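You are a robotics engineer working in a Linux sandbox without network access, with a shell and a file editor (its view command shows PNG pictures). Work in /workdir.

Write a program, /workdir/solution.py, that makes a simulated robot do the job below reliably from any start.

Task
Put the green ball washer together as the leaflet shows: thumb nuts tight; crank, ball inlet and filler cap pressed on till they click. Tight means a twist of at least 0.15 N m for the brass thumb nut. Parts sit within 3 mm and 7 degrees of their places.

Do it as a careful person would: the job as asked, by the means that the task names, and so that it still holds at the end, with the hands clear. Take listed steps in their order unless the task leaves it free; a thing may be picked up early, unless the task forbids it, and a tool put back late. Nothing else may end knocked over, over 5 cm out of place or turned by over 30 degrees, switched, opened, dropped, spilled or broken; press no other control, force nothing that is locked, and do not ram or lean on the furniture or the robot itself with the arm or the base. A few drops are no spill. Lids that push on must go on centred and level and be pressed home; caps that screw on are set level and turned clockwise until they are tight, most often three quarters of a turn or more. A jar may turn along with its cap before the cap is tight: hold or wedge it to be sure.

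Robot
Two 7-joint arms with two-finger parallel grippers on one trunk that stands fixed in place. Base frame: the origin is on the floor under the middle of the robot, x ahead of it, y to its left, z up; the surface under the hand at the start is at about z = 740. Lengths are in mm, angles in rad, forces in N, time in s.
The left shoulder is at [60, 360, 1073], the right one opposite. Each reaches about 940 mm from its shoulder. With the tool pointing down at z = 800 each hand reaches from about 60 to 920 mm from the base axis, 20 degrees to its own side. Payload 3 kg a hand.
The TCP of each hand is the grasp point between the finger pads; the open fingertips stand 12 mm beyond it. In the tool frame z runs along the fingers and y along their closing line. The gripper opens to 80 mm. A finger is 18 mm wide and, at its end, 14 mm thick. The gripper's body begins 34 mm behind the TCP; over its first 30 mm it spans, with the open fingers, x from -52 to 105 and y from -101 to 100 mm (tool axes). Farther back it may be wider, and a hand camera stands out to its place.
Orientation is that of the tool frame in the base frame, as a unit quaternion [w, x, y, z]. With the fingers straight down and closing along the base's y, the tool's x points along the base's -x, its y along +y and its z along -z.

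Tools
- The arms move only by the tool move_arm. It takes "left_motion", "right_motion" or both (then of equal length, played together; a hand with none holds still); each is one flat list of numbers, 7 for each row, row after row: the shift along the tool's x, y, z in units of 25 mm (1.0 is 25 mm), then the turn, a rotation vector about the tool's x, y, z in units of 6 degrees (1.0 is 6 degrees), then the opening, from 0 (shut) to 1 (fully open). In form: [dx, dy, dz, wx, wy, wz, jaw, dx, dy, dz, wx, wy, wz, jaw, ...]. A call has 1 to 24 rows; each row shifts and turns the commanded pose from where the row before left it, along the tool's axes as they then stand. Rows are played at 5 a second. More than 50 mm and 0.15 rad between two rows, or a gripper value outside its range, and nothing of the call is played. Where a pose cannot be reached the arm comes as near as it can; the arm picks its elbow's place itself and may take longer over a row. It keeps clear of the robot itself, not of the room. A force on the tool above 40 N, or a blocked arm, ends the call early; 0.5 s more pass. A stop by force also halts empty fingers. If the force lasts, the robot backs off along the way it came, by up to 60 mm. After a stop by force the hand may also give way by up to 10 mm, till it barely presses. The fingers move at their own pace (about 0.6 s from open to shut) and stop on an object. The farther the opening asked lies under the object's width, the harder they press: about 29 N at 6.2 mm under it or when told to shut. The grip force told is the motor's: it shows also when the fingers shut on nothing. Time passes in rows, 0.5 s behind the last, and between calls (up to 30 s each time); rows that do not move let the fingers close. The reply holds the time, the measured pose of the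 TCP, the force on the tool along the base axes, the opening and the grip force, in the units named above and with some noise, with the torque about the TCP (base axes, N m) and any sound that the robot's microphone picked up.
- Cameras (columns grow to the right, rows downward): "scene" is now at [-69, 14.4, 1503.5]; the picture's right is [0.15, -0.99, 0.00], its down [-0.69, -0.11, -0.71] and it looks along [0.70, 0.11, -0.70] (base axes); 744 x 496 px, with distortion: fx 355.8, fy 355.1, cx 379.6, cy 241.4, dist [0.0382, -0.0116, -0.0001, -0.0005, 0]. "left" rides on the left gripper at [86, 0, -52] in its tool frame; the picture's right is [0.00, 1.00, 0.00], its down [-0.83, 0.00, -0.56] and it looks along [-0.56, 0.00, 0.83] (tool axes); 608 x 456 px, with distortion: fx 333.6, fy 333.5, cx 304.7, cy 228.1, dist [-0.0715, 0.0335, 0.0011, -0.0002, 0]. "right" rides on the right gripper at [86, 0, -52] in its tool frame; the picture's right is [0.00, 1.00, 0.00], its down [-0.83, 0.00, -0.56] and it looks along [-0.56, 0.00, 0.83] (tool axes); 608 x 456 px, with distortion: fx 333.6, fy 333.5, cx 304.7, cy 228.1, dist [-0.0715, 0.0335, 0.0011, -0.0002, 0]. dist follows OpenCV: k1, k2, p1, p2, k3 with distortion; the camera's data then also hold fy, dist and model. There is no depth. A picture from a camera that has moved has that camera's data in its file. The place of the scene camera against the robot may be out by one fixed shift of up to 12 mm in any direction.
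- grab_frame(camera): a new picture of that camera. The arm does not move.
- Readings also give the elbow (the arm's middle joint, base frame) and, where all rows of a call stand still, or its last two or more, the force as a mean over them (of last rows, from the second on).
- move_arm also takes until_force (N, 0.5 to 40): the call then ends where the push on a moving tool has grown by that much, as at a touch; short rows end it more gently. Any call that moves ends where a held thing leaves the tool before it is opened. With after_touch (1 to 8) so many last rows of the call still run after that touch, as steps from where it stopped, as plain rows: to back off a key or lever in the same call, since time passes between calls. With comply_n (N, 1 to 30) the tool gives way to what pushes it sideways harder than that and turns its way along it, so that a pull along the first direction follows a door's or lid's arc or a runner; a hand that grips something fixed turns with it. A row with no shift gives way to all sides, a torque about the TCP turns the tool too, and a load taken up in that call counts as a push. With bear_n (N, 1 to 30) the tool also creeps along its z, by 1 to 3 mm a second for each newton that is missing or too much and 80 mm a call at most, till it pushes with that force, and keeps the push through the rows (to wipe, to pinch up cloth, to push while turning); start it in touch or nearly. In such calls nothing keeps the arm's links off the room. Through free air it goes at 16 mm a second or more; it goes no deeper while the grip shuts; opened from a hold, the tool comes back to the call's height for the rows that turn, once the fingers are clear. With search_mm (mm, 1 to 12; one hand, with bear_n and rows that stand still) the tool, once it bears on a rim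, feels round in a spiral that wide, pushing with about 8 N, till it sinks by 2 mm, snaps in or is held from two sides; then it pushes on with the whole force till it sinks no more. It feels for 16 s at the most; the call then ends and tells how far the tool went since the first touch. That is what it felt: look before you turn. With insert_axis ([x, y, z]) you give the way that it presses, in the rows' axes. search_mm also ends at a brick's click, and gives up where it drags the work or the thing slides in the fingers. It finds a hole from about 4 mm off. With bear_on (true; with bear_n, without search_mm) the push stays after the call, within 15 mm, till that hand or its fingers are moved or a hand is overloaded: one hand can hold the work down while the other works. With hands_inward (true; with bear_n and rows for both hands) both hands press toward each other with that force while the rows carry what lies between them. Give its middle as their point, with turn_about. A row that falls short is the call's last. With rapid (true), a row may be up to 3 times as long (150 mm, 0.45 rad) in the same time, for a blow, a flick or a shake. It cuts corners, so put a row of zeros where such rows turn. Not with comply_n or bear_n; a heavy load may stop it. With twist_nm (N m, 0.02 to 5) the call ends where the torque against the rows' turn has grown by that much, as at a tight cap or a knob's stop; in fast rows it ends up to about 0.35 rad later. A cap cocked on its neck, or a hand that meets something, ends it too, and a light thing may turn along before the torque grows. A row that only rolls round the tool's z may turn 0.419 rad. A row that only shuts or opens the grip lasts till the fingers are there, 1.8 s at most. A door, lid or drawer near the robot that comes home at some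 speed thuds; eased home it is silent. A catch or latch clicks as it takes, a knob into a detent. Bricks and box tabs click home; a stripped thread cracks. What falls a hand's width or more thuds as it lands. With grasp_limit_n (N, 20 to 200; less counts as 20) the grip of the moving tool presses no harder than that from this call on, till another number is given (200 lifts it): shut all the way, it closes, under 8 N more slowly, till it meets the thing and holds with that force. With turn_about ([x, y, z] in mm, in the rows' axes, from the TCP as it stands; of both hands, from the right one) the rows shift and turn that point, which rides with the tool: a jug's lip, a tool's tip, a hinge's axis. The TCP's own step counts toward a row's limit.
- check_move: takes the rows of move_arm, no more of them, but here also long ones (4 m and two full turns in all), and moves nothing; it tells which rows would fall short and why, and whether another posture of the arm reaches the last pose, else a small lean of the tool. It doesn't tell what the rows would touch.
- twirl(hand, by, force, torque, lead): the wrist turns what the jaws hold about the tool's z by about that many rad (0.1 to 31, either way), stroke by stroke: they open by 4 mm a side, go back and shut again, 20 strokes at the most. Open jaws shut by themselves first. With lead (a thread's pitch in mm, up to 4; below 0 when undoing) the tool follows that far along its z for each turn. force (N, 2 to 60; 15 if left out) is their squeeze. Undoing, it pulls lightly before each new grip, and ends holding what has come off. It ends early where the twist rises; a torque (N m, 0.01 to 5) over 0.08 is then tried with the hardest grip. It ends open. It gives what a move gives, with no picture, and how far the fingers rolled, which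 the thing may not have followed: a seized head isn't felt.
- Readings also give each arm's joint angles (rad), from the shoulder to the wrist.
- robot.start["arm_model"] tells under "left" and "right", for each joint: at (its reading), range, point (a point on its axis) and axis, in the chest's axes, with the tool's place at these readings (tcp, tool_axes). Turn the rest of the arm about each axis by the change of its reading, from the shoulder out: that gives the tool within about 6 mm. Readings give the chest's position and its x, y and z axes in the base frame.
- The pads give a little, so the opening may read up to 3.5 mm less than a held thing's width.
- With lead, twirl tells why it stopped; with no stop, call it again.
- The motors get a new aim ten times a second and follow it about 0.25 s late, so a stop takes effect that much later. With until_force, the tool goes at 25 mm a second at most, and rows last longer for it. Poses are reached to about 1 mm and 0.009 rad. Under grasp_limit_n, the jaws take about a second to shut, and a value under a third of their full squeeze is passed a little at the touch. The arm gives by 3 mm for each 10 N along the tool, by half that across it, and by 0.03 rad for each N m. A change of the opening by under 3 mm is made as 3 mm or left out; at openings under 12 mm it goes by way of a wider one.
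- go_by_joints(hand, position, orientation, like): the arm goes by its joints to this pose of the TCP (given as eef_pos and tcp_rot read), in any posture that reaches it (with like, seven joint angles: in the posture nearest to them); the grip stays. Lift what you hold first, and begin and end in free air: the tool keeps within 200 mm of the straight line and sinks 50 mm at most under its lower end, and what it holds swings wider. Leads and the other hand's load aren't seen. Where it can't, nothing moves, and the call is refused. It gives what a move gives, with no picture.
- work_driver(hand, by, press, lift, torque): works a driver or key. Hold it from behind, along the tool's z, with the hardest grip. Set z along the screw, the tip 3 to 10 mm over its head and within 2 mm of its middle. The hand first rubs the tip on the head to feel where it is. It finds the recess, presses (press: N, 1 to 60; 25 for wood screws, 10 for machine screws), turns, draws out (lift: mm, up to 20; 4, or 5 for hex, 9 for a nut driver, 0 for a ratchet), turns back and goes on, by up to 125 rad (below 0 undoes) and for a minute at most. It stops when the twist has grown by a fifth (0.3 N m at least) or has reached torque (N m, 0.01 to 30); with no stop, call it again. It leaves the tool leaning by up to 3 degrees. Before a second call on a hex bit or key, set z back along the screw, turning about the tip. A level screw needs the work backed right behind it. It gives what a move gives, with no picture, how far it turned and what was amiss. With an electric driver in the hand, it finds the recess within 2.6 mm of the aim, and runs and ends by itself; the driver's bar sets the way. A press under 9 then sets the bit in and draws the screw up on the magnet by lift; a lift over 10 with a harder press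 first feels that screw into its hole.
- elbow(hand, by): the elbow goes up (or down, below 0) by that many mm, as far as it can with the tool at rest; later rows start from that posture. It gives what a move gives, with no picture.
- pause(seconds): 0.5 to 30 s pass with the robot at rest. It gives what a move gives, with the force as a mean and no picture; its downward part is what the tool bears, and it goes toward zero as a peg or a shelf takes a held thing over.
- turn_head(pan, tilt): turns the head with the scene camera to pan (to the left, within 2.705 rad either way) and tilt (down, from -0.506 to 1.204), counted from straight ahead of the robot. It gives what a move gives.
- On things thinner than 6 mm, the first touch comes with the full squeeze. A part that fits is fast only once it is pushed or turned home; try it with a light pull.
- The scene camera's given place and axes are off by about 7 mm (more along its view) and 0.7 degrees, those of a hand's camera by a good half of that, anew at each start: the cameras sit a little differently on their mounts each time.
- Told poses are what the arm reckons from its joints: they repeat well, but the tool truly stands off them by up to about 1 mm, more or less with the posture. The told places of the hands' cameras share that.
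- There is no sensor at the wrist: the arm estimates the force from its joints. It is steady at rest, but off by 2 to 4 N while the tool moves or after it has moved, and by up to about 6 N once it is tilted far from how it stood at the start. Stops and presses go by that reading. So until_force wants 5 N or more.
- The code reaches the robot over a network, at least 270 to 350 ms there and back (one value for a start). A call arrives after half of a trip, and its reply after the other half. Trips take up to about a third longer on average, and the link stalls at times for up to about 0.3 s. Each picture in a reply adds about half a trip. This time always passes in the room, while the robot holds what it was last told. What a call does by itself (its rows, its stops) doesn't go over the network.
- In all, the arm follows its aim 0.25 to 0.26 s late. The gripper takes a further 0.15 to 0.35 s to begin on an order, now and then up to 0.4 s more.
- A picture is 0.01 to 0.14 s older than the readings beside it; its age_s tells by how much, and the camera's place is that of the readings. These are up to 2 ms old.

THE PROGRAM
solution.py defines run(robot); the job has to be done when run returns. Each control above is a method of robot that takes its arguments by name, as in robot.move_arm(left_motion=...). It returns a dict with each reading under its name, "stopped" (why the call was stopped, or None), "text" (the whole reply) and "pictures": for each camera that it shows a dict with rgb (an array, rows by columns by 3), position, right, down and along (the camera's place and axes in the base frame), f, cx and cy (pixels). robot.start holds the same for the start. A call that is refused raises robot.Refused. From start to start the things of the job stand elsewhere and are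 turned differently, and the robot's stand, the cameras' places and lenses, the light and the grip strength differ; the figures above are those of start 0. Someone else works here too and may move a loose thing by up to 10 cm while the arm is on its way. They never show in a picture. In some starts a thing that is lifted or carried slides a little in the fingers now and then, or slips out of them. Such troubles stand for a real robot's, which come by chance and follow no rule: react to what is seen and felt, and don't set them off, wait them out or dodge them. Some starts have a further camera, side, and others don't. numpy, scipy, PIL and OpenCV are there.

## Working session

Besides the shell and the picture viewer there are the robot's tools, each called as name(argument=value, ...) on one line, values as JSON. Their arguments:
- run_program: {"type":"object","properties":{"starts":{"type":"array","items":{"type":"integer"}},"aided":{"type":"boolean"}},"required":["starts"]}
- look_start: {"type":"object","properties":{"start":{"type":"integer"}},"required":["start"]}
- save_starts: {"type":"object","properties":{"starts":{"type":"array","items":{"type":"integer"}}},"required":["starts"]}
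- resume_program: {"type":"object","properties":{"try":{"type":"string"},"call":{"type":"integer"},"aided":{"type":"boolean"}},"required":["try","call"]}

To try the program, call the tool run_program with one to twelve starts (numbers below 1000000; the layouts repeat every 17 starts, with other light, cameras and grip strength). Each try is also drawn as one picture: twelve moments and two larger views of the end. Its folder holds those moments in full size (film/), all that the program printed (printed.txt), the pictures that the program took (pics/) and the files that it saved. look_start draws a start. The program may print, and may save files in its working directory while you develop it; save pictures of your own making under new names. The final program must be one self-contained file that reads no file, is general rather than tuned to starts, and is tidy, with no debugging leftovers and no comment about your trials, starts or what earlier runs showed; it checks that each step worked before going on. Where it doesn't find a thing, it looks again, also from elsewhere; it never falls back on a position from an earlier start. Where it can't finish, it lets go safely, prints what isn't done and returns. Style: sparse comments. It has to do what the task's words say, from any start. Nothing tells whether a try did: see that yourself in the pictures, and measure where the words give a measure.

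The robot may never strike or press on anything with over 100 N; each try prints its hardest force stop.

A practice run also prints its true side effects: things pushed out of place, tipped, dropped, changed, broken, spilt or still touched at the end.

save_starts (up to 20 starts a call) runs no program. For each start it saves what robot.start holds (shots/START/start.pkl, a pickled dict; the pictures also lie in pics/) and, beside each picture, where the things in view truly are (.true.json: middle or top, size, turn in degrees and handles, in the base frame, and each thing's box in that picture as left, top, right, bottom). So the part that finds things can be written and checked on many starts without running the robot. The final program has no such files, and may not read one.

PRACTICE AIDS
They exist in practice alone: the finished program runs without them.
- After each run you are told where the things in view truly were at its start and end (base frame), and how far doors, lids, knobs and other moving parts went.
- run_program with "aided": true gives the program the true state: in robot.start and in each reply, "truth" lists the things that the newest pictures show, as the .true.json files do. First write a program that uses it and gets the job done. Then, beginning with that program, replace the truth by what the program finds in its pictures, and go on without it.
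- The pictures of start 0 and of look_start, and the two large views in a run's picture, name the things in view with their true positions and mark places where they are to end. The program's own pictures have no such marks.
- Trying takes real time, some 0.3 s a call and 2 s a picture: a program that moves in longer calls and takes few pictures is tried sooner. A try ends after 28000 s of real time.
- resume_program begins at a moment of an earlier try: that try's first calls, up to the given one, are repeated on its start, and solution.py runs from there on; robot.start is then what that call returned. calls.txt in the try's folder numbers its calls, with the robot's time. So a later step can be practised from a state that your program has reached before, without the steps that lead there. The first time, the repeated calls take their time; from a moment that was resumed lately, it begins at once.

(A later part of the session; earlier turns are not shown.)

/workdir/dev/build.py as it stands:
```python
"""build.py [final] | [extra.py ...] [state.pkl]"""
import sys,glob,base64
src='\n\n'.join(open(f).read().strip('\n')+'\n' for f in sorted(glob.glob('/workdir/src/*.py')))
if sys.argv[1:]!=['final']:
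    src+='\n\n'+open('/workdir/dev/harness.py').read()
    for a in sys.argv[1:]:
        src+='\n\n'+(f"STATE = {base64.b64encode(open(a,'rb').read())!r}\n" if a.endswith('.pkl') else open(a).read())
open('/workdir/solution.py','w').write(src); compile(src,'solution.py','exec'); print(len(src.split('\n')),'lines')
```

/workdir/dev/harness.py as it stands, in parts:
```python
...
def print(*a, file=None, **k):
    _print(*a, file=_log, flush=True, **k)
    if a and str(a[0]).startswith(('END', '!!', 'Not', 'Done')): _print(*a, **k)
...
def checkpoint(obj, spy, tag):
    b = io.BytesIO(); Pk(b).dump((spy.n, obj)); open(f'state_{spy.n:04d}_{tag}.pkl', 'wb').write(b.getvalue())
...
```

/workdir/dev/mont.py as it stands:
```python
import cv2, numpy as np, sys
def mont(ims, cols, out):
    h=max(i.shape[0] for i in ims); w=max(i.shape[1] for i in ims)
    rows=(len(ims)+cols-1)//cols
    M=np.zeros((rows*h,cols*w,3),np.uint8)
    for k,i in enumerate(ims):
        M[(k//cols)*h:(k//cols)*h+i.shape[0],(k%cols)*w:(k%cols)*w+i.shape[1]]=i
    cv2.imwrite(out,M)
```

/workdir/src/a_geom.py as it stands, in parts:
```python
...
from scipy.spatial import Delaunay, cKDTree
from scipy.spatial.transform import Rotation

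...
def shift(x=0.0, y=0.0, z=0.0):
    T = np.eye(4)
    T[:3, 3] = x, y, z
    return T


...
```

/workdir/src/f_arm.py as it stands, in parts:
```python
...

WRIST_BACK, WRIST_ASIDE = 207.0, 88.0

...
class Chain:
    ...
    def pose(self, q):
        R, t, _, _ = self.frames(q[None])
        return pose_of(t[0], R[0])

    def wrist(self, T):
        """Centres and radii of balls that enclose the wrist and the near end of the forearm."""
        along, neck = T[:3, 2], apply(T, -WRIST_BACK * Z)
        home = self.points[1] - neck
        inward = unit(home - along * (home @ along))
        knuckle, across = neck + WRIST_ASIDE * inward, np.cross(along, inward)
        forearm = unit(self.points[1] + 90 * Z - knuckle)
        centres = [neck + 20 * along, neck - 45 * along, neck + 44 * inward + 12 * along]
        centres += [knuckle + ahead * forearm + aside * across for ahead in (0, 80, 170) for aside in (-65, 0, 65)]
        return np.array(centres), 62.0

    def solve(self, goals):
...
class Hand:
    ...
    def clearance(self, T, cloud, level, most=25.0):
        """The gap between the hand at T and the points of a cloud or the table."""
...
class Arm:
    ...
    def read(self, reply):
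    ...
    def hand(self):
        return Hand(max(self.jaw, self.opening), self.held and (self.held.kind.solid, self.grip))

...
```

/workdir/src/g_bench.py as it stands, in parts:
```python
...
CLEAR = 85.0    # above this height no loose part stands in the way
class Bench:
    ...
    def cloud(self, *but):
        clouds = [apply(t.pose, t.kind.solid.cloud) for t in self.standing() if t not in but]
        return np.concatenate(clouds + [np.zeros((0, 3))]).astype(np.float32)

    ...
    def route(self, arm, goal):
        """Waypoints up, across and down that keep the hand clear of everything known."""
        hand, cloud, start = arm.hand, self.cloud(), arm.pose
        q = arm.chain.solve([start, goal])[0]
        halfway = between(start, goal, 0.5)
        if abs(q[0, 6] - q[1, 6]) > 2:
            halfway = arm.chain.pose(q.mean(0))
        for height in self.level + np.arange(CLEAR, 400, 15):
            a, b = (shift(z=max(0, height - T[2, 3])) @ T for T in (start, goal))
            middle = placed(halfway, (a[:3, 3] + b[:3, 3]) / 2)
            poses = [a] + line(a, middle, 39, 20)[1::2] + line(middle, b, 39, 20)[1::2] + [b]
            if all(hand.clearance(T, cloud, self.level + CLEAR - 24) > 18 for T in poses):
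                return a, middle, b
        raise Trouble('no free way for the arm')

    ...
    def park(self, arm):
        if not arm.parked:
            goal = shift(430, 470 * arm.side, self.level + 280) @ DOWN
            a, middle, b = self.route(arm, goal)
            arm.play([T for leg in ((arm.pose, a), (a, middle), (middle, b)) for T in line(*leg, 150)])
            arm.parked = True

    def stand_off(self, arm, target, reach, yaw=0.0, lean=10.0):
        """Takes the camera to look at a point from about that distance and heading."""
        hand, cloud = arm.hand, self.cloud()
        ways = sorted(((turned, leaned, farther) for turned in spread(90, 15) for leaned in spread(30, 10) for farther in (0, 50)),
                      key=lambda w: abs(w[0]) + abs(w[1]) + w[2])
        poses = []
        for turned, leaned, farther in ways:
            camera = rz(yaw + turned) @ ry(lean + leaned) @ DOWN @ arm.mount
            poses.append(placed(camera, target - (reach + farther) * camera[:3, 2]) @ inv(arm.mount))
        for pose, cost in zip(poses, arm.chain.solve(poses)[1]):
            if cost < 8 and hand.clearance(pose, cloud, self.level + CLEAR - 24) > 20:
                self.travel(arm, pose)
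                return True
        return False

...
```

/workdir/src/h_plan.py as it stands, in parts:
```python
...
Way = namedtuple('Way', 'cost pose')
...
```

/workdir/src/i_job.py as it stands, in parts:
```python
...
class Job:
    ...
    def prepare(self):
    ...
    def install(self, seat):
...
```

```bash
cd /workdir; cat src/h_plan.py src/i_job.py; cat dev/tp.py dev/show.py dev/x1.py; ls runs shots start0 start0/pics
```

```text
# ---------------------------------------------------------------- planning

REGRIP = 14.0    # what setting a part down on the way costs, in the units of Chain.solve

Way = namedtuple('Way', 'cost pose')
Plan = namedtuple('Plan', 'cost thing arm grip start stop direct')


@lru_cache(None)
def bare_hand(opening):
    return Hand(opening)


def room_for(bench, tool, opening, cloud, drop=0.0):
    """How much higher than a pose the hand must stop to have room, and the gap that is left."""
    hand = bare_hand(min(80, round(opening)))
    for rise in np.arange(0, drop + 1, 2.0):
        gap = hand.clearance(shift(z=rise) @ tool, cloud, bench.level - 2, 12)
        if gap > 2.2 and (gap > 3.5 or rise > drop - 2):
            return rise, min(gap, *(hand.clearance(shift(z=rise + up) @ tool, cloud, bench.level, 12) for up in (15, 40)))
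    return 0.0, 0.0


def ways_to(bench, kind, pose, cloud, drop=0.0, slack=12, wanted=None):
    """For each arm and grip, the cheapest way to have the hand on a part at a pose."""
    cloud = cloud[np.linalg.norm(cloud[:, :2] - pose[:2, 3], axis=1) < 300]
    ways, rooms = {}, {}
    for arm in bench.arms:
        options = [(grip, i) for grip in kind.grips for i in range(len(kind.alike)) if wanted is None or (arm, grip) in wanted]
        tools = [pose @ kind.alike[i] @ grip.pose for grip, i in options]
        usable = [k for k, T in enumerate(tools) if T[2, 2] < -0.6 and abs(T[2, 1]) < 0.2]
        if not usable:
            continue
        costs = arm.chain.solve([shift(z=up) @ tools[k] for up in (0, 90) for k in usable])[1].reshape(2, -1).max(0)
        for cost, k in sorted(zip(costs, usable)):
            grip, i = options[k]
            if cost < ways.get((arm, grip), Way(np.inf, None)).cost:
                if options[k] not in rooms:
                    rooms[options[k]] = room_for(bench, tools[k], grip.width + slack, cloud, drop)
                rise, gap = rooms[options[k]]
                way = Way(cost + grip.cost / 2 + 0.4 * rise + 0.5 * max(0, 8 - gap), pose @ kind.alike[i])
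                if gap > 2 and way.cost < ways.get((arm, grip), Way(np.inf, None)).cost:
                    ways[arm, grip] = way
    return ways


def free_spots(bench, thing, toward, count=5):
    """Bare places among the parts, where there is surely table."""
    ground = np.array(bench.ground)
    grid = np.stack(np.meshgrid(*(np.arange(a, b, 20) for a, b in zip(ground.min(0), ground.max(0)))), -1).reshape(-1, 2)
    grid = grid[Delaunay(ground).find_simplex(grid) >= 0]
    cloud = bench.cloud(thing)
    low, high = (cKDTree(points[:, :2]).query(grid)[0] for points in (cloud, cloud[cloud[:, 2] > bench.level + 45]))
    merit = np.minimum(low, 70) + np.minimum(high, 110) - 0.25 * np.linalg.norm(grid - toward[:2], axis=1) - 0.2 * grid[:, 0]
    spots = []
    for k in np.argsort(-merit):
        if low[k] > thing.kind.solid.radius + 18 and bench.may_lie(np.r_[grid[k], bench.level], -30):
            if len(spots) < count and all(np.linalg.norm(grid[k] - other) > 70 for other in spots):
                spots.append(grid[k])
    return spots


def stopovers(bench, thing, toward):
    """Poses in which a part could be set down on the way."""
    kind = thing.kind
    for x, y in free_spots(bench, thing, toward):
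        for stand, span, rest in kind.stands:
            if rest is None:
                for yaw in np.arange(0, span + 0.1, 45)[:8 if span > 180 else 4]:
                    yield shift(x, y, bench.level) @ rz(yaw) @ shift(*-apply(stand, kind.solid.middle)[:2]) @ stand


def join(first, second):
    """The cheapest arm and grip that two sets of ways have in common."""
    return min(((way.cost + second[key].cost, key) for key, way in first.items() if key in second),
               key=lambda pair: pair[0], default=(np.inf, None))


def plan_for(bench, things, seat):
    """The next carry on the best way from the table to a seat, or None."""
    goal = bench.tub.pose @ seat.pose
    there = ways_to(bench, seat.kind, goal, bench.cloud(), seat.drop, 6)
    heres = {thing: ways_to(bench, seat.kind, thing.pose, bench.cloud(thing)) for thing in things}
    best = None

    def consider(thing, stop, rest):
        nonlocal best
        cost, key = join(heres[thing], stop)
        if cost + rest < (best.cost if best else np.inf):
            best = Plan(cost + rest, thing, *key, heres[thing][key].pose, stop[key].pose, stop is there)

    for thing in things:
        consider(thing, there, 0)
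    if best is None or best.cost > 2 * REGRIP:
        thing = min(things, key=lambda t: min((way.cost for way in heres[t].values()), default=np.inf))
        cloud, wanted = bench.cloud(thing), {*there, *heres[thing]}
        for stop in [ways_to(bench, seat.kind, pose, cloud, wanted=wanted) for pose in stopovers(bench, thing, goal[:3, 3])]:
            consider(thing, stop, REGRIP + join(stop, there)[0])
    return best
# ---------------------------------------------------------------- handling parts

class Job:
    def __init__(self, robot):
        self.bench = Bench(robot)
        self.steps = leaflet_steps()

    def prepare(self):
        bench = self.bench
        bench.find_fixtures()
        for arm in bench.arms[::-1]:
            bench.calibrate(arm)
            bench.survey(arm, 0, 2)
        for arm in bench.arms:
            bench.survey(arm, 2, None)

    def fetch(self, seat):
        """Looks closely at the part that suits a seat best and picks it up."""
        bench = self.bench
        if not bench.loose(seat.kind):
            raise Trouble(f'no {seat.kind.name} was found')
        plan = plan_for(bench, bench.loose(seat.kind), seat)
        if plan is None:
            raise Trouble(f'no way to bring the {seat.kind.name} to its seat')
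        arm, grip, kind = plan.arm, plan.grip, seat.kind
        tool = plan.start @ grip.pose
        hover = shift(z=max(45, bench.level + CLEAR + 16 - tool[2, 3])) @ tool
        arm.jaw = min(80, grip.width + 12)
        bench.travel(arm, hover)
        seen = [t for t in bench.observe(arm) if t.kind is kind and distance(t.pose, plan.start) < 10]
        pose = seen and kind.nearest(seen[0].pose, plan.start)
        if not seen or angle(pose, plan.start) > 12:
            raise Trouble(f'the {kind.name} is not where it was')
        thing, tool = seen[0], pose @ grip.pose
        if room_for(bench, tool, arm.jaw, bench.cloud(thing))[1] < 1.5:
            raise Trouble(f'no room to take the {kind.name}')
        arm.move(placed(tool, (*tool[:2, 3], arm.pose[2, 3])), 30)
        if arm.feel(tool, 10) > 3:
            arm.move(hover, 40)
            raise Trouble(f'the hand met something at the {kind.name}')
        arm.set_jaw(0)
        if not -5 < arm.opening - grip.width < 3:
            arm.set_jaw(grip.width + 12)
            arm.move(hover, 40)
            raise Trouble(f'the fingers missed the {kind.name}')
        held = inv(arm.pose) @ pose
        arm.held, arm.grip, thing.state = thing, between(held, placed(inv(grip.pose), held[:3, 3]), 0.5), 'held'
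        arm.grip[1, 3] = inv(grip.pose)[1, 3]
        arm.width = grip.width
        if thing.rest:
            bench.things.append(thing.rest)
            thing.rest = None
        arm.play(line(arm.pose, shift(z=24) @ arm.pose, 30) + line(shift(z=24) @ arm.pose, shift(z=25) @ hover, 80))
        self.check_grip(arm, bench.look(arm))
        return plan

    def check_grip(self, arm, view):
        """Measures how the held part sits in the fingers."""
        thing, tool = arm.held, inv(arm.mount)
        if arm.opening < arm.width - 5:
            raise Trouble(f'the {thing.kind.name} slipped out')
        about = placed(tool, apply(tool @ arm.grip, thing.kind.solid.middle))
        T, share = fit_pose(view, thing, tool @ arm.grip, (1.5, 0.4, 1.5, 0.7, 2, 0.7), (7, 5, 3, 2, 2), about)
        arm.grip = arm.mount @ T
        view.blockers[-1] = (thing, thing.kind.solid, T)
        return share

    def tub_near(self, view, seat):
        """The tub's pose as this view has it, truest round a seat."""
        tub = self.bench.tub
        about = view.local(tub.pose @ shift(*seat.pose[:3, 3]))
        T, share = fit_pose(view, tub, view.local(tub.pose), (0.5, 0.5, 0.3, 0.05, 0.05, 0.15), (5, 3, 2, 2), about)
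        return view.pose @ T if share > 0.3 else tub.pose

    def let_go(self, arm, state, rise=60):
        thing = arm.held
        thing.pose, thing.state = arm.pose @ arm.grip, state
        arm.held = None
        arm.set_jaw(arm.width + 6)
        arm.play(line(arm.pose, shift(z=20) @ arm.pose, 30) + line(shift(z=20) @ arm.pose, shift(z=rise) @ arm.pose, 80))

    def set_down(self, arm, pose):
        bench, thing = self.bench, arm.held
        bench.travel(arm, shift(z=CLEAR - 4) @ pose @ inv(arm.grip))
        bench.observe(arm)
        self.check_grip(arm, bench.look(arm))
        tool = pose @ inv(arm.grip)
        arm.feel(shift(z=3) @ tool, 10)
        arm.feel(shift(z=-1) @ tool, 6, 5)
        self.let_go(arm, 'loose', CLEAR)
        thing.pose, thing.range = pose, np.inf

    def insert(self, arm, seat, pose):
        bench, thing = self.bench, arm.held
        bench.travel(arm, shift(z=seat.entry + 10) @ pose @ inv(arm.grip))
        for _ in range(3):
            view = bench.look(arm)
            self.check_grip(arm, view)
            pose = seat.kind.nearest(self.tub_near(view, seat) @ seat.pose, pose)
            tool = pose @ inv(arm.grip)
            above = shift(z=seat.entry + 3) @ tool
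            far = np.linalg.norm((above - arm.pose)[:2, 3]) > 1.5 or angle(above, arm.pose) > 1.5
            arm.move(above, 20)
            if not far:
                break
        arm.nudge(above)
        rise, gap = room_for(bench, tool, arm.width + 6, bench.cloud(), seat.drop)
        print('rise', rise, gap)
        left = arm.feel(shift(z=rise) @ tool, 8, 15)
        print('left', left)
        self.let_go(arm, 'seated', seat.entry + 25 - rise)
        thing.pose, seat.thing = pose, thing
        view = bench.look(arm)
        fit_pose(view, thing, view.local(self.tub_near(view, seat) @ seat.pose), (1, 1, 3, 2, 2, 2), (6, 4, 3, 2))
        seat.done = True

    def install(self, seat):
        for _ in range(6):
            try:
                plan = self.fetch(seat)
                if not plan.direct:
                    self.set_down(plan.arm, plan.stop)
                    continue
                return self.insert(plan.arm, seat, plan.stop)
            except Trouble as trouble:
                print(trouble)
                if any(arm.held for arm in self.bench.arms):
                    raise
        raise Trouble('gave up')
"""offline planning test on the true layouts"""
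exec(open('/workdir/dev/lib.py').read()); exec(open('/workdir/dev/truth.py').read())
def P6(T): return f"[{T[0,3]:.0f} {T[1,3]:.0f} {T[2,3]:.0f}|" + ' '.join(f'{a:.0f}' for a in np.degrees(rotvec(T))) + ']'
class R: pass
L=pickle.load(open('/workdir/dev/leaflets.pkl','rb')); L.update({1:shift(935,150,740),7:shift(938,0,740)@rz(4),8:shift(930,-40,740),9:shift(930,150,740),15:shift(920,190,740)})
def world(st):
    r=R(); r.start=pickle.load(open(f'/workdir/shots/{st}/start.pkl','rb'))
    j=Job(r); b=j.bench
    b.tub=Thing(TUB,shift(720,150 if st in (7,9,12,14) else 50,740),'fixed'); b.leaflet=Thing(LEAFLET,L[st],'fixed'); b.things=[b.tub,b.leaflet]
    for k,p,yaw in truth_of(st):
        if any(t.kind is k and np.linalg.norm(t.middle[:2]-p[:2])<5 for t in b.things): continue
        stand,_,rest=k.stands[0]; base=shift(p[0],p[1],740)@rz(yaw)@shift(*-apply(stand,k.solid.middle)[:2])
        b.things.append(Thing(k,base@stand,'loose',rest and Thing(rest,base,'fixed')))
        b.ground+=[p[:2]+12*np.array(w) for w in ((1,0),(-1,0),(0,1),(0,-1))]
    return j
if __name__=='__main__':
  for st in map(int,sys.argv[1:]):
    j=world(st); b=j.bench; out=[]; t0=time.time()
    for step in j.steps:
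        for seat in step:
            for n in range(4):
                if not b.loose(seat.kind): out.append(seat.name+' unseen'); break
                p=plan_for(b,b.loose(seat.kind),seat) if seat.kind.grips else None
                th=p.thing if p else b.loose(seat.kind)[0]
                if th.rest: b.things.append(th.rest); th.rest=None
                if p:
                    T=p.stop@p.grip.pose; tilt=np.degrees(np.arccos(-T[2,2]))
                    out.append(f"{''.join(w[0] for w in seat.name.split())}:{p.arm.name[0]}{p.cost:.0f}/t{tilt:.0f}"+(f"r{room_for(b,T,p.grip.width+6,b.cloud(),seat.drop)[0]:.0f}" if p.direct else f"@{p.stop[0,3]:.0f},{p.stop[1,3]:.0f}"))
                elif seat.kind.grips: out.append(seat.name.upper()+' NONE')
                if p is None or p.direct: th.pose,th.state=b.tub.pose@seat.pose,'seated'; break
                th.pose=p.stop
    print(st,f'{time.time()-t0:.0f}s',' '.join(out))
"""show.py RUN call[w|c] ... : overlays of the fits made in those pictures (w whole picture, c colour classes)"""
exec(open('/workdir/dev/lib.py').read())
KINDS={k.name:k for k in list(globals().values()) if isinstance(k,Kind)}
def load_run(run):
    d=glob.glob(f'/workdir/runs/{run}*')[0]
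    pics,fits=pickle.load(open(d+'/fits.pkl','rb'))
    files=[f[:-4] for f in sorted(glob.glob(d+'/pics/*.png'),key=lambda f:int(f.split('/')[-1].split('_')[0])) if not f.split('/')[-1].startswith('000')]
    return dict(zip(pics[::-1],files[::-1])),fits
def view_of(files,fits,no):
    v=loadv(files[no],False); v.name=str(no); v.no=no
    for n,k,T,tag,bl in fits:
        if n==no: v.blockers=[(k2,KINDS[k2].solid if k2 in KINDS else FINGER,B) for k2,B in bl]; break
    return v
if __name__=='__main__':
    files,fits=load_run(sys.argv[1]); ims=[]; n=len(sys.argv)-2; size=760 if n<=2 else 600 if n<=6 else 420
    for a in sys.argv[2:]:
        no=int(a.rstrip('wcnl')); v=view_of(files,fits,no)
        mine=[f for f in fits if f[0]==no]
        if 'l' in a: mine=mine[-1:]
        if 'c' in a: ims.append(cv2.resize(PAL[v.colours][::-1,::-1],None,fx=size/608,fy=size/608,interpolation=cv2.INTER_NEAREST)); continue
        pts=[]
        for _,k,T,tag,bl in mine:
            v.blockers=[(k2,KINDS[k2].solid if k2 in KINDS else FINGER,B) for k2,B in bl]
            q=apply(T,KINDS[k].solid.seen_edges(inv(T)[:3,3])[0]); pts.append(v.project(q[v.shows(q,'me')]))
        uv=np.concatenate(pts) if pts else np.zeros((0,2))
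        lo,hi=(np.zeros(2),v.size*1.) if 'w' in a or not len(uv) else (uv.min(0)-25,uv.max(0)+25)
        k=size/(hi-lo).max()
        im=cv2.warpAffine(bright(v),np.array([[-k,0,hi[0]*k],[0,-k,hi[1]*k]]),tuple(((hi-lo)*k).astype(int)),flags=cv2.INTER_CUBIC)
        if 'n' not in a:
            for p in uv: cv2.circle(im,tuple(np.round((hi-p)*k*16).astype(int)),8 if k<2 else 13,(0,0,255),-1,cv2.LINE_AA,4)
        cv2.putText(im,a+' '+' '.join(f[3] for f in mine[-2:]),(3,14),0,.5,(0,255,255),1); ims.append(im)
    mont(ims,min(n,2 if n in (2,4) else 3 if n<=9 else 4),'/workdir/v/a.png')
def main(spy):
    b = Bench(spy)
    b.find_fixtures(); print('tub', P6(b.tub.pose), 'leaflet', P6(b.leaflet.pose))
    for arm in b.arms[::-1]:
        b.calibrate(arm); b.survey(arm, 0, 2)
    for i in range(2, 8):
        for arm in b.arms:
            print('missing', [k.name for k in b.missing()])
            b.survey(arm, i, i + 1)
        if not b.missing(): break
    for t in b.things: print(t.kind.name, t.middle.round(1), round(heading(t.pose)), round(min(t.range, 999)))
    checkpoint(b, spy, 'survey')
runs:
002_start1
003_start0
004_start0
005_start0
006_start7
007_start0
008_start0
009_start0
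010_start0
010_start7
011_start0
012_start9

shots:
0
1
10
11
12
13
14
15
16
2
3
4
5
6
7
8
9

start0:
pics

start0/pics:
000_left.json
000_left.png
000_right.json
000_right.png
000_scene.json
000_scene.png
```

View /workdir/start0/pics/000_scene.png

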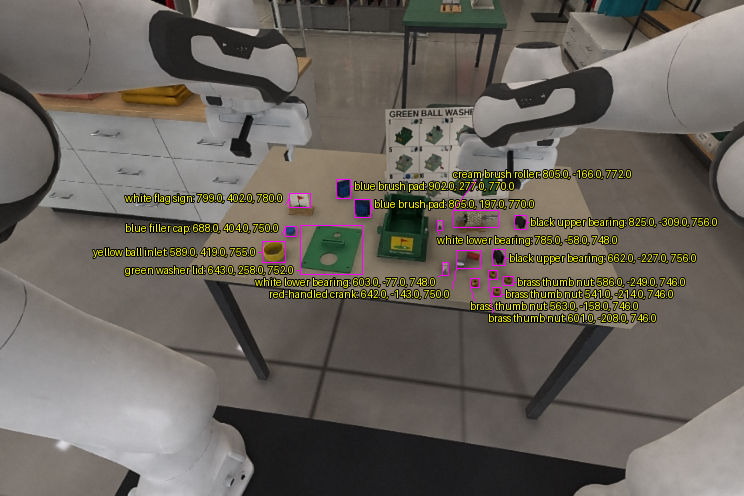

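```bash
cd /workdir; cat dev/lib.py dev/truth.py; ls runs/010_start0 runs/010_start7; cat shots/0/pics/000_scene.true.json | head -c 1500
```

```text
import sys,glob,time,json,os,pickle; sys.path.insert(0,'/workdir/dev')
from mont import mont
for _f in sorted(glob.glob('/workdir/src/*.py')): exec(compile(open(_f).read(),_f,'exec'))
np.set_printoptions(suppress=True,precision=2,linewidth=200)
CAL={0:{'right':np.array([-1.013,-0.718,-3.963,-.363,-.247,.222]),'left':np.array([2.135,-0.684,-1.02,-.547,.379,-.057])},
     7:{'right':np.array([2.489,-2.893,-4.444,-.103,-.548,.017]),'left':np.array([-4.301,1.965,2.829,-.197,-.336,.207])}}
def loadv(path,cal=True):
    p=json.load(open(path+'.json')); p['rgb']=cv2.imread(path+'.png')[...,::-1].copy(); v=View(p); v.name=path.split('/')[-1]
    v.hand=v.name.split('_')[1]
    if cal and v.hand!='scene': v.pose=v.told@twist(CAL[int(path.split('_start')[1].split('/')[0])][v.hand])
    return v
def V(n,run='007_start0',cal=True):
    return loadv(glob.glob(f'/workdir/runs/{run}/pics/{n:03d}_*.png')[0][:-4],cal)
PAL=np.array([(110,110,110),(0,170,0),(255,60,0),(0,230,255),(0,0,255),(0,0,0),(255,255,255),(40,100,160),(255,0,255),(255,255,0)],np.uint8)
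def bright(v): return np.clip(255*(np.clip(v.tone,0,999)/190)**.7,0,255).astype(np.uint8)[...,::-1].copy()
def overlay(v,items,k=3,pad=15,size=None,whole=False):
    pts=[]
    for s,T in items:
        p=s.seen_edges(inv(T)[:3,3])[0]; q=apply(T,p); pts.append(v.project(q[v.shows(q,T)]))
    uv=np.concatenate(pts) if pts else np.zeros((0,2))
    if len(uv)==0 or whole: lo,hi=np.zeros(2),v.size*1.
    else: lo=uv.min(0)-pad; hi=uv.max(0)+pad
    if size: k=size/(hi-lo).max()
    M=np.array([[-k,0,hi[0]*k],[0,-k,hi[1]*k]])
    im=cv2.warpAffine(bright(v),M,tuple(((hi-lo)*k).astype(int)),flags=cv2.INTER_CUBIC)
    for p in uv: cv2.circle(im,tuple(np.round((hi-p)*k*16).astype(int)),10 if k<2 else 14,(0,0,255),-1,cv2.LINE_AA,4)
    cv2.putText(im,getattr(v,'name',''),(3,14),0,.5,(0,255,255),1)
    return im
NAMES={'blue brush pad':PAD,'white lower bearing':LOWER,'black upper bearing':UPPER,'cream brush roller':ROLLER,'green washer lid':LID,'white flag sign':SIGN,'red-handled crank':CRANK,'brass thumb nut':NUT,'yellow ball inlet':INLET,'blue filler cap':CAP}
def truth_of(st):
    out={}
    for f in glob.glob(f'/workdir/shots/{st}/pics/*.true.json'):
        for t in json.load(open(f))['things']:
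            if t['name'] in NAMES: out[tuple(t['centre'])]=(NAMES[t['name']],np.array(t['centre']),t['yaw']+(0 if NAMES[t['name']] in (ROLLER,CRANK) else 90))
    return list(out.values())
def fingers(v,o=80.1):
    M=np.eye(4); M[:3,:3]=np.array([[0,1,0],[-.827,0,-.562],[-.562,0,.827]]).T; M[:3,3]=86.3,0,-51.6
    C=inv(M@inv(v.told)@v.pose)
    return [('hand',FINGER,C@F@shift(y=o/2)) for F in (np.eye(4),rz(180))]
runs/010_start0:
calls.txt
film
film.png
fits.pkl
log.txt
pics
printed.txt
solution.py
state_0036_survey.pkl

runs/010_start7:
calls.txt
film
film.png
fits.pkl
log.txt
pics
printed.txt
solution.py
state_0035_survey.pkl
{"time_s": 0.0, "things": [{"name": "blue brush pad", "centre": [805.0, 197.0, 770.0], "size": [50.0, 18.0, 60.0], "yaw": -88.0, "tilt": 0, "foot_top_z": [740.0, 800.0], "box": [354, 199, 370, 217]}, {"name": "white lower bearing", "centre": [603.0, -77.0, 748.0], "size": [14.0, 34.0, 16.0], "yaw": -86.0, "tilt": 0, "foot_top_z": [740.0, 756.0], "box": [442, 262, 448, 275]}, {"name": "black upper bearing", "centre": [662.0, -227.0, 756.0], "size": [14.0, 34.0, 31.0], "yaw": -66.0, "tilt": 0, "foot_top_z": [740.0, 771.0], "box": [492, 249, 505, 265]}, {"name": "blue brush pad", "centre": [902.0, 277.0, 770.0], "size": [50.0, 18.0, 60.0], "yaw": -55.0, "tilt": 0, "foot_top_z": [740.0, 800.0], "box": [336, 179, 350, 198]}, {"name": "white lower bearing", "centre": [785.0, -58.0, 748.0], "size": [14.0, 34.0, 16.0], "yaw": -89.0, "tilt": 0, "foot_top_z": [740.0, 756.0], "box": [437, 220, 442, 230]}, {"name": "black upper bearing", "centre": [825.0, -309.0, 756.0], "size": [14.0, 34.0, 31.0], "yaw": -58.0, "tilt": 0, "foot_top_z": [740.0, 771.0], "box": [514, 215, 526, 229]}, {"name": "cream brush roller", "centre": [805.0, -166.0, 772.0], "size": [52.0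, 52.0, 143.0], "yaw": 13.0, "tilt": 90, "foot_top_z": [743.0, 801.0], "box": [453, 210, 498, 227]}, {"name": "green washer lid", "centre": [643.0, 258.0, 752.0], "size": [148.0, 182.0, 25.0], "yaw": -91.0, "tilt": 0, "foot_top_z": [740.0, 765.0], "box": [300, 225, 362, 274]}, {"name": "white flag sign", "centre": [799.0, 402.0, 780.
```

```bash
cd /workdir; python3 - <<'E'
import re
p='src/f_arm.py'; s=open(p).read()
s=s.replace('''    def wrist(self, T):
        """Centres and radii of balls that enclose the wrist and the near end of the forearm."""''','''    def clearance(self, T, cloud):
        """The gap between a cloud and the balls that enclose the wrist and the near end of the forearm."""''')
s=s.replace('''        return np.array(centres), 62.0
''','''        high = cloud[cloud[:, 2] > np.min(centres, 0)[2] - WRIST_BALL - 30]
        return cdist(high, centres).min(initial=np.inf) - WRIST_BALL
''')
s=s.replace("WRIST_BACK, WRIST_ASIDE = 207.0, 88.0","WRIST_BACK, WRIST_ASIDE, WRIST_BALL = 207.0, 88.0, 62.0")
s=s.replace("self.points[1] + 90 * Z - knuckle","self.points[1] + 130 * Z - knuckle")
open(p,'w').write(s)
p='src/a_geom.py'; s=open(p).read()
s=s.replace("from scipy.spatial.transform","from scipy.spatial.distance import cdist\nfrom scipy.spatial.transform")
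open(p,'w').write(s)
p='src/g_bench.py'; s=open(p).read()
s=s.replace('''            if all(hand.clearance(T, cloud, self.level + CLEAR - 24) > 18 for T in poses):''','''            if all(min(hand.clearance(T, cloud, self.level + CLEAR - 24), arm.chain.clearance(T, cloud) + 8) > 18 for T in poses):''')
s=s.replace('''            if cost < 8 and hand.clearance(pose, cloud, self.level + CLEAR - 24) > 20:''','''            if cost < 8 and min(hand.clearance(pose, cloud, self.level + CLEAR - 24), arm.chain.clearance(pose, cloud)) > 20:''')
open(p,'w').write(s)
p='src/h_plan.py'; s=open(p).read()
s=s.replace('''    cloud = cloud[np.linalg.norm(cloud[:, :2] - pose[:2, 3], axis=1) < 300]
''','''    cloud = cloud[np.linalg.norm(cloud[:, :2] - pose[:2, 3], axis=1) < 350]
''')
s=s.replace('''                if gap > 2 and way.cost < ways.get((arm, grip), Way(np.inf, None)).cost:
                    ways[arm, grip] = way''','''                if gap > 2 and way.cost < ways.get((arm, grip), Way(np.inf, None)).cost:
                    if min(arm.chain.clearance(shift(z=up) @ tools[k], cloud) for up in (rise, 90)) > 12:
                        ways[arm, grip] = way''')
open(p,'w').write(s)
E
cat > dev/x4.py <<'E'
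SEATS = globals().get('SEATS', (0, 7))
def work(j, spy):
    seats = [s for step in j.steps for s in step]
    for i, s in enumerate(seats[:SEATS[1]]):
        if not s.done:
            print('=====', s.name); j.install(s); checkpoint(j, spy, f's{i}')
    for a in j.bench.arms: j.bench.park(a)
def main(spy):
    j = Job(spy); j.prepare(); checkpoint(j, spy, 'survey'); work(j, spy)
def resumed(j, spy): work(j, spy)
E
export OMP_NUM_THREADS=1 OPENBLAS_NUM_THREADS=1; python3 dev/tp.py 0 7; python3 dev/build.py dev/x4.py
```

```text
0 9s fbp:l20/t20r20 nbp:l20/t30r18 rlb:r5/t0r2 llb:r39/t30@569,119 llb:l3/t0r2 r:r2/t0r0 rub:r1/t0r0 lub:r3/t10r0 l:l0/t0r0 nrtn:r3/t0r0 nltn:l3/t0r0 fltn:l4/t8r0 frtn:l4/t16r0 fc:l3/t0r0 bi:l2/t0r0 s:l0/t0r0
7 13s fbp:l11/t10r18 nbp:l13/t10r18 rlb:r20/t10@592,-48 rlb:l3/t0r2 llb:r29/t10@592,-48 llb:l3/t0r2 r:l14/t0r0 rub:r3/t10r0 lub:l5/t20r0 l:l0/t0r0 nrtn:r3/t0r0 nltn:l3/t0r0 fltn:l3/t0r0 frtn:l3/t8r0 fc:l3/t0r0 bi:l2/t0r0 s:l2/t10r0
1611 lines
```

run_program(starts=[0])

```text
start 0: the program ran to its end; ended at 132 s after 57 calls; force stops 0; side effects: none; picture: runs/013_start0/film.png
truly, at the start (base frame, mm): blue brush pad middle [805.0, 197.0, 770.0], turned -88.0 degrees; white lower bearing middle [603.0, -77.0, 748.0], turned -86.0 degrees; black upper bearing middle [662.0, -227.0, 756.0], turned -66.0 degrees; blue brush pad middle [902.0, 277.0, 770.0], turned -55.0 degrees; white lower bearing middle [785.0, -58.0, 748.0], turned -89.0 degrees; black upper bearing middle [825.0, -309.0, 756.0], turned -58.0 degrees; cream brush roller middle [805.0, -166.0, 772.0], turned 13.0 degrees; green washer lid middle [643.0, 258.0, 752.0], turned -91.0 degrees; white flag sign middle [799.0, 402.0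, 780.0], turned -87.0 degrees; red-handled crank middle [642.0, -143.0, 750.0], turned -14.0 degrees; brass thumb nut middle [541.0, -214.0, 746.0], turned -89.0 degrees; brass thumb nut middle [586.0, -249.0, 746.0], turned -84.0 degrees; brass thumb nut middle [563.0, -158.0, 746.0], turned -107.0 degrees; brass thumb nut middle [601.0, -208.0, 746.0], turned -95.0 degrees; yellow ball inlet middle [589.0, 419.0, 755.0], turned -69.0 degrees; blue filler cap middle [688.0, 404.0, 750.0], turned -56.0 degrees
truly, at the end (base frame, mm): blue brush pad middle [795.0, 50.0, 809.0], turned -90.0 degrees; white lower bearing middle [603.0, -77.0, 748.0], turned -86.0 degrees; black upper bearing middle [662.0, -227.0, 756.0], turned -66.0 degrees; blue brush pad middle [902.0, 277.0, 770.0], turned -55.0 degrees; white lower bearing middle [785.0, -58.0, 748.0], turned -89.0 degrees; black upper bearing middle [825.0, -309.0, 756.0], turned -58.0 degrees; cream brush roller middle [805.0, -166.0, 772.0], turned 13.0 degrees; green washer lid middle [643.0, 258.0, 752.0], turned -91.0 degrees; white flag sign middle [799.0, 402.0, 780.0], turned -87.0 degrees; red-handled crank middle [642.0, -143.0, 750.0], turned -14.0 degrees; brass thumb nut middle [541.0, -214.0, 746.0], turned -89.0 degrees; brass thumb nut middle [586.0, -249.0, 746.0], turned -84.0 degrees; brass thumb nut middle [563.0, -158.0, 746.0], turned -107.0 degrees; brass thumb nut middle [601.0, -208.0, 746.0], turned -95.0 degrees; yellow ball inlet middle [589.0, 419.0, 755.0], turned -69.0 degrees; blue filler cap middle [688.0, 404.0, 750.0], turned -56.0 degrees
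!! Traceback (most recent call last):
  File "solution.py", line 1594, in run
    globals().get('main', _run)(spy)
    ~~~~~~~~~~~~~~~~~~~~~~~~~~~^^^^^
  File "solution.py", line 1609, in main
    j = Job(spy); j.prepare(); checkpoint(j, spy, 'survey'); work(j, spy)
                                                             ~~~~^^^^^^^^
  File "solution.py", line 1606, in work
    print('=====', s.name); j.install(s); checkpoint(j, spy, f's{i}')
                            ~~~~~~~~~^^^
  File "solution.py", line 1496, in install
    raise Trouble('gave up')
<run_path>.Trouble: gave up

END calls 57 robot time 131 real 120 cpu 8
```

```bash
cd /workdir; sed -n '/=====/,$p' runs/013_start0/log.txt | cut -c1-260; ls runs/013_start0
```

```text
===== far brush pad
PLAN far brush pad 0.3s cost 19.5 left w4 from [809.9 196.7 740.1 | 0.0 0.0 2.7] to [800.9 49.1 777.3 | 0.0 0.0 -0.1] direct True tool [809.9 196.7 801.6 | -15.2 -16.0 -86.3] -> [800.9 49.1 838.8 | -15.7 -15.7 -89.1]
  #37 95s move l n15 [810.1, 197.0, 846.4] F[-0.8, -1.1, 2.2] o16.5 g0.1 q3 0.5  
  #38 pic left
     spot brush pad [804.1 195.8 770.1] yaw 2 0.81+0.88 vis 1.00 range 139
     observe 0.3s +brush pad 
  #39 97s move l n1 [811.4, 196.5, 846.4] F[-0.2, -0.2, 2.1] o16.5 g0.1 q3 0.5  
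  #40 100s move l n9 [812.1, 195.7, 801.8] F[-2.2, -0.5, 1.2] o16.5 g0.0 q3 0.4 {'until_force': 10} 
  #41 101s move l n1 [811.5, 195.9, 801.3] F[-2.3, -1.0, 0.9] o3.4 g29.3 q3 0.4  
  #42 104s move l n9 [810.2, 196.9, 871.3] F[-1.0, 0.6, -1.9] o3.4 g29.3 q3 0.5  
  #43 pic left
     fit brush pad [-0.2 0.4 -0.1 | 1.0 -0.3 -0.4] share 0.77 like 0.86
  #44 109s move l n14 [801.1, 48.8, 944.9] F[-1.7, 0.0, -0.1] o3.4 g29.1 q3 0.5  
  #45 111s move l n7 [801.2, 49.4, 910.3] F[-0.7, -2.3, 1.3] o3.4 g28.8 q3 0.5 {'until_force': 12.0} 
  #46 pic left
     fit brush pad [0.2 0.4 0.0 | 0.2 -0.1 0.5] share 0.77 like 0.85
     fit tub [0.2 -0.2 0.2 | 0.0 0.0 -0.1] share 0.70 like 0.97
  #47 113s move l n2 [801.2, 47.6, 903.9] F[-1.3, -0.9, 0.8] o3.4 g29.2 q3 0.5  
  #48 114s move l n1 [800.9, 48.9, 903.9] F[-1.7, -0.8, 1.1] o3.4 g29.1 q3 0.5  
  #49 115s move l n1 [801.0, 47.6, 902.7] F[-1.9, -1.0, 0.3] o3.4 g29.2 q3 0.5  
  #50 116s move l n1 [800.9, 48.6, 904.3] F[-0.8, -1.1, 0.1] o3.4 g28.5 q3 0.5  
rise 20.0 5.2631483
  #51 121s move l n16 [801.7, 49.4, 858.5] F[-1.6, 1.5, 0.7] o3.4 g29.2 q3 0.5 {'until_force': 8} 
left 1.1542526931913033
  #52 122s move l n1 [800.7, 48.0, 858.5] F[-1.9, -1.0, -0.3] o10.4 g0.0 q3 0.5  
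  #53 125s move l n9 [801.2, 48.4, 925.4] F[-1.3, 0.7, -0.3] o10.4 g0.0 q3 0.5  
  #54 pic left
     fit tub [0.2 -0.1 0.4 | -0.0 0.0 -0.1] share 0.68 like 0.97
     fit brush pad [0.3 1.1 1.1 | -1.0 -0.3 0.2] share 0.82 like 0.93
===== near brush pad
PLAN near brush pad 0.4s cost 19.2 left w50 from [905.4 280.8 740.1 | 0.0 0.0 35.8] to [636.9 49.4 777.3 | 0.0 0.0 179.9] direct True tool [905.4 280.8 801.2 | 37.5 12.1 -140.1] -> [636.9 49.4 838.4 | 0.0 30.0 -0.1]
  #55 130s move l n12 [905.9, 280.5, 855.1] F[-2.1, -1.8, 1.6] o62.2 g0.1 q3 0.1  
  #56 131s move l n2 [905.0, 281.2, 846.4] F[-1.6, -1.1, 1.5] o62.2 g0.1 q3 0.1 {'until_force': 12.0} 
  #57 pic left
     spot brush pad [902.1 276.3 770.1] yaw 35 0.35+0.80 vis 1.00 range 173
     observe 0.3s  LOST brush pad [899.7  276.71 770.06]
the brush pad is not where it was
no brush pad was found
no brush pad was found
no brush pad was found
no brush pad was found
no brush pad was found
!! Traceback (most recent call last):
  File "solution.py", line 1594, in run
    globals().get('main', _run)(spy)
    ~~~~~~~~~~~~~~~~~~~~~~~~~~~^^^^^
  File "solution.py", line 1609, in main
    j = Job(spy); j.prepare(); checkpoint(j, spy, 'survey'); work(j, spy)
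                                                             ~~~~^^^^^^^^
  File "solution.py", line 1606, in work
    print('=====', s.name); j.install(s); checkpoint(j, spy, f's{i}')
                            ~~~~~~~~~^^^
  File "solution.py", line 1496, in install
    raise Trouble('gave up')
<run_path>.Trouble: gave up

END calls 57 robot time 131 real 120 cpu 8
calls.txt
film
film.png
fits.pkl
log.txt
pics
printed.txt
solution.py
state_0036_survey.pkl
state_0054_s0.pkl
```

```bash
cd /workdir; cat dev/motion.py; tail -22 runs/013_start0/calls.txt | cut -c1-400; python3 dev/show.py 013 38w 43 46 54 57w 57c
```

```text
class Arm:
    def __init__(s,robot,name):
        s.r=robot; s.n=name; s.last=robot.start
        s.p=np.array(robot.start[name+'_eef_pos'],float); s.R=q2R(robot.start[name+'_tcp_rot']); s.jaw=robot.start[name+'_opening']/80
        s.jaw=min(1,s.jaw)
    def rows(s,p,R,step=45,turn=0.14,jaw=None):
        p=np.array(p,float); rv=Rot.from_matrix(s.R.T@R).as_rotvec()
        n=max(1,int(np.ceil(max(np.linalg.norm(p-s.p)/step,np.linalg.norm(rv)/turn))))
        out=[]; Rc=s.R; d=(p-s.p)/n; dR=Rot.from_rotvec(rv/n).as_matrix()
        if jaw is not None: s.jaw=jaw
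        for i in range(n):
            out.append(list(Rc.T@d/25)+list(rv/n/np.radians(6))+[s.jaw]); Rc=Rc@dR
        s.p=p; s.R=R
        return out
    def go(s,p,R=None,step=45,turn=0.14,jaw=None,**kw):
        rows=s.rows(p,s.R if R is None else R,step,turn,jaw)
        for i in range(0,len(rows),24):
            o=s.r.move_arm(**{s.n+'_motion':[float(x) for r in rows[i:i+24] for x in r]},**kw)
        s.last=o
        e=np.array(o[s.n+'_eef_pos'])-s.p; er=Rot.from_matrix(q2R(o[s.n+'_tcp_rot'])@s.R.T).as_rotvec()
        print(s.n,'t',o['t'],'to',np.round(s.p,1),'err',np.round(e,1),np.round(er,3),'F',o[s.n+'_wrist_force'],'open',o[s.n+'_opening'],o['stopped'],list(o['pictures']),o[s.n+'_joint angles'])
        return o
    def look(s,target,dist,R):
        camR=R@np.array([[0,1,0],[-.8275,0,-.5615],[-.5615,0,.8275]]).T
        c=np.array(target,float)-camR[:,2]*dist
        return s.go(c-R@np.array([86,0,-52.]),R)
CAMR=np.array([[0,1,0],[-.8275,0,-.5615],[-.5615,0,.8275]]).T
def viewpose(T,az,el,d):
    R=Rz(np.radians(az))@Ry(-np.radians(56-el))@DOWN
    return np.array(T,float)-(R@CAMR)[:,2]*d-R@np.array([86,0,-52.]),R
def scan(robot,A,K,views,zsafe=930):
    for T,az,el,d in views:
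        p,R=viewpose(T,az,el,d)
        q=np.array(A.last[A.n+'_joint angles'])
        up0=np.r_[A.p[:2],max(A.p[2],zsafe)]; up1=np.r_[p[:2],max(p[2],zsafe)]
        ok=True; rv=Rot.from_matrix(A.R.T@R).as_rotvec()
        for f in np.linspace(0.1,1,8):
            q,e=K.ik(up0+(up1-up0)*f,A.R@Rot.from_rotvec(rv*f).as_matrix(),q); ok&=e<1
        q,e=K.ik(p,R,q); ok&=e<1
        if not ok: print('skip',T,az,el,d); continue
        rows=A.rows(up0,A.R)+A.rows(up1,R)+A.rows(p,R)
        for i in range(0,len(rows),24):
            o=robot.move_arm(**{A.n+'_motion':[float(x) for r in rows[i:i+24] for x in r]})
        A.last=o
        e=np.array(o[A.n+'_eef_pos'])-A.p
        if np.linalg.norm(e)>3 or o['stopped']:
            print('off',e,o['stopped']); A.p=A.p+e; A.R=q2R(o[A.n+'_tcp_rot'])
        robot.pause(seconds=0.5)
        robot.grab_frame(camera=A.n); print('view',T,az,el,d)
36 90.7 s grab_frame
37 95.3 s move_arm
38 95.7 s grab_frame
39 97.2 s move_arm
40 100.0 s move_arm
41 101.4 s move_arm
42 104.1 s move_arm
43 104.5 s grab_frame
44 108.6 s move_arm
45 110.9 s move_arm
46 111.3 s grab_frame
47 113.0 s move_arm
48 114.2 s move_arm
49 115.3 s move_arm
50 116.5 s move_arm
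51 120.6 s move_arm
52 122.5 s move_arm
53 125.2 s move_arm
54 125.7 s grab_frame
55 129.7 s move_arm
56 131.0 s move_arm
57 131.3 s grab_frame
```

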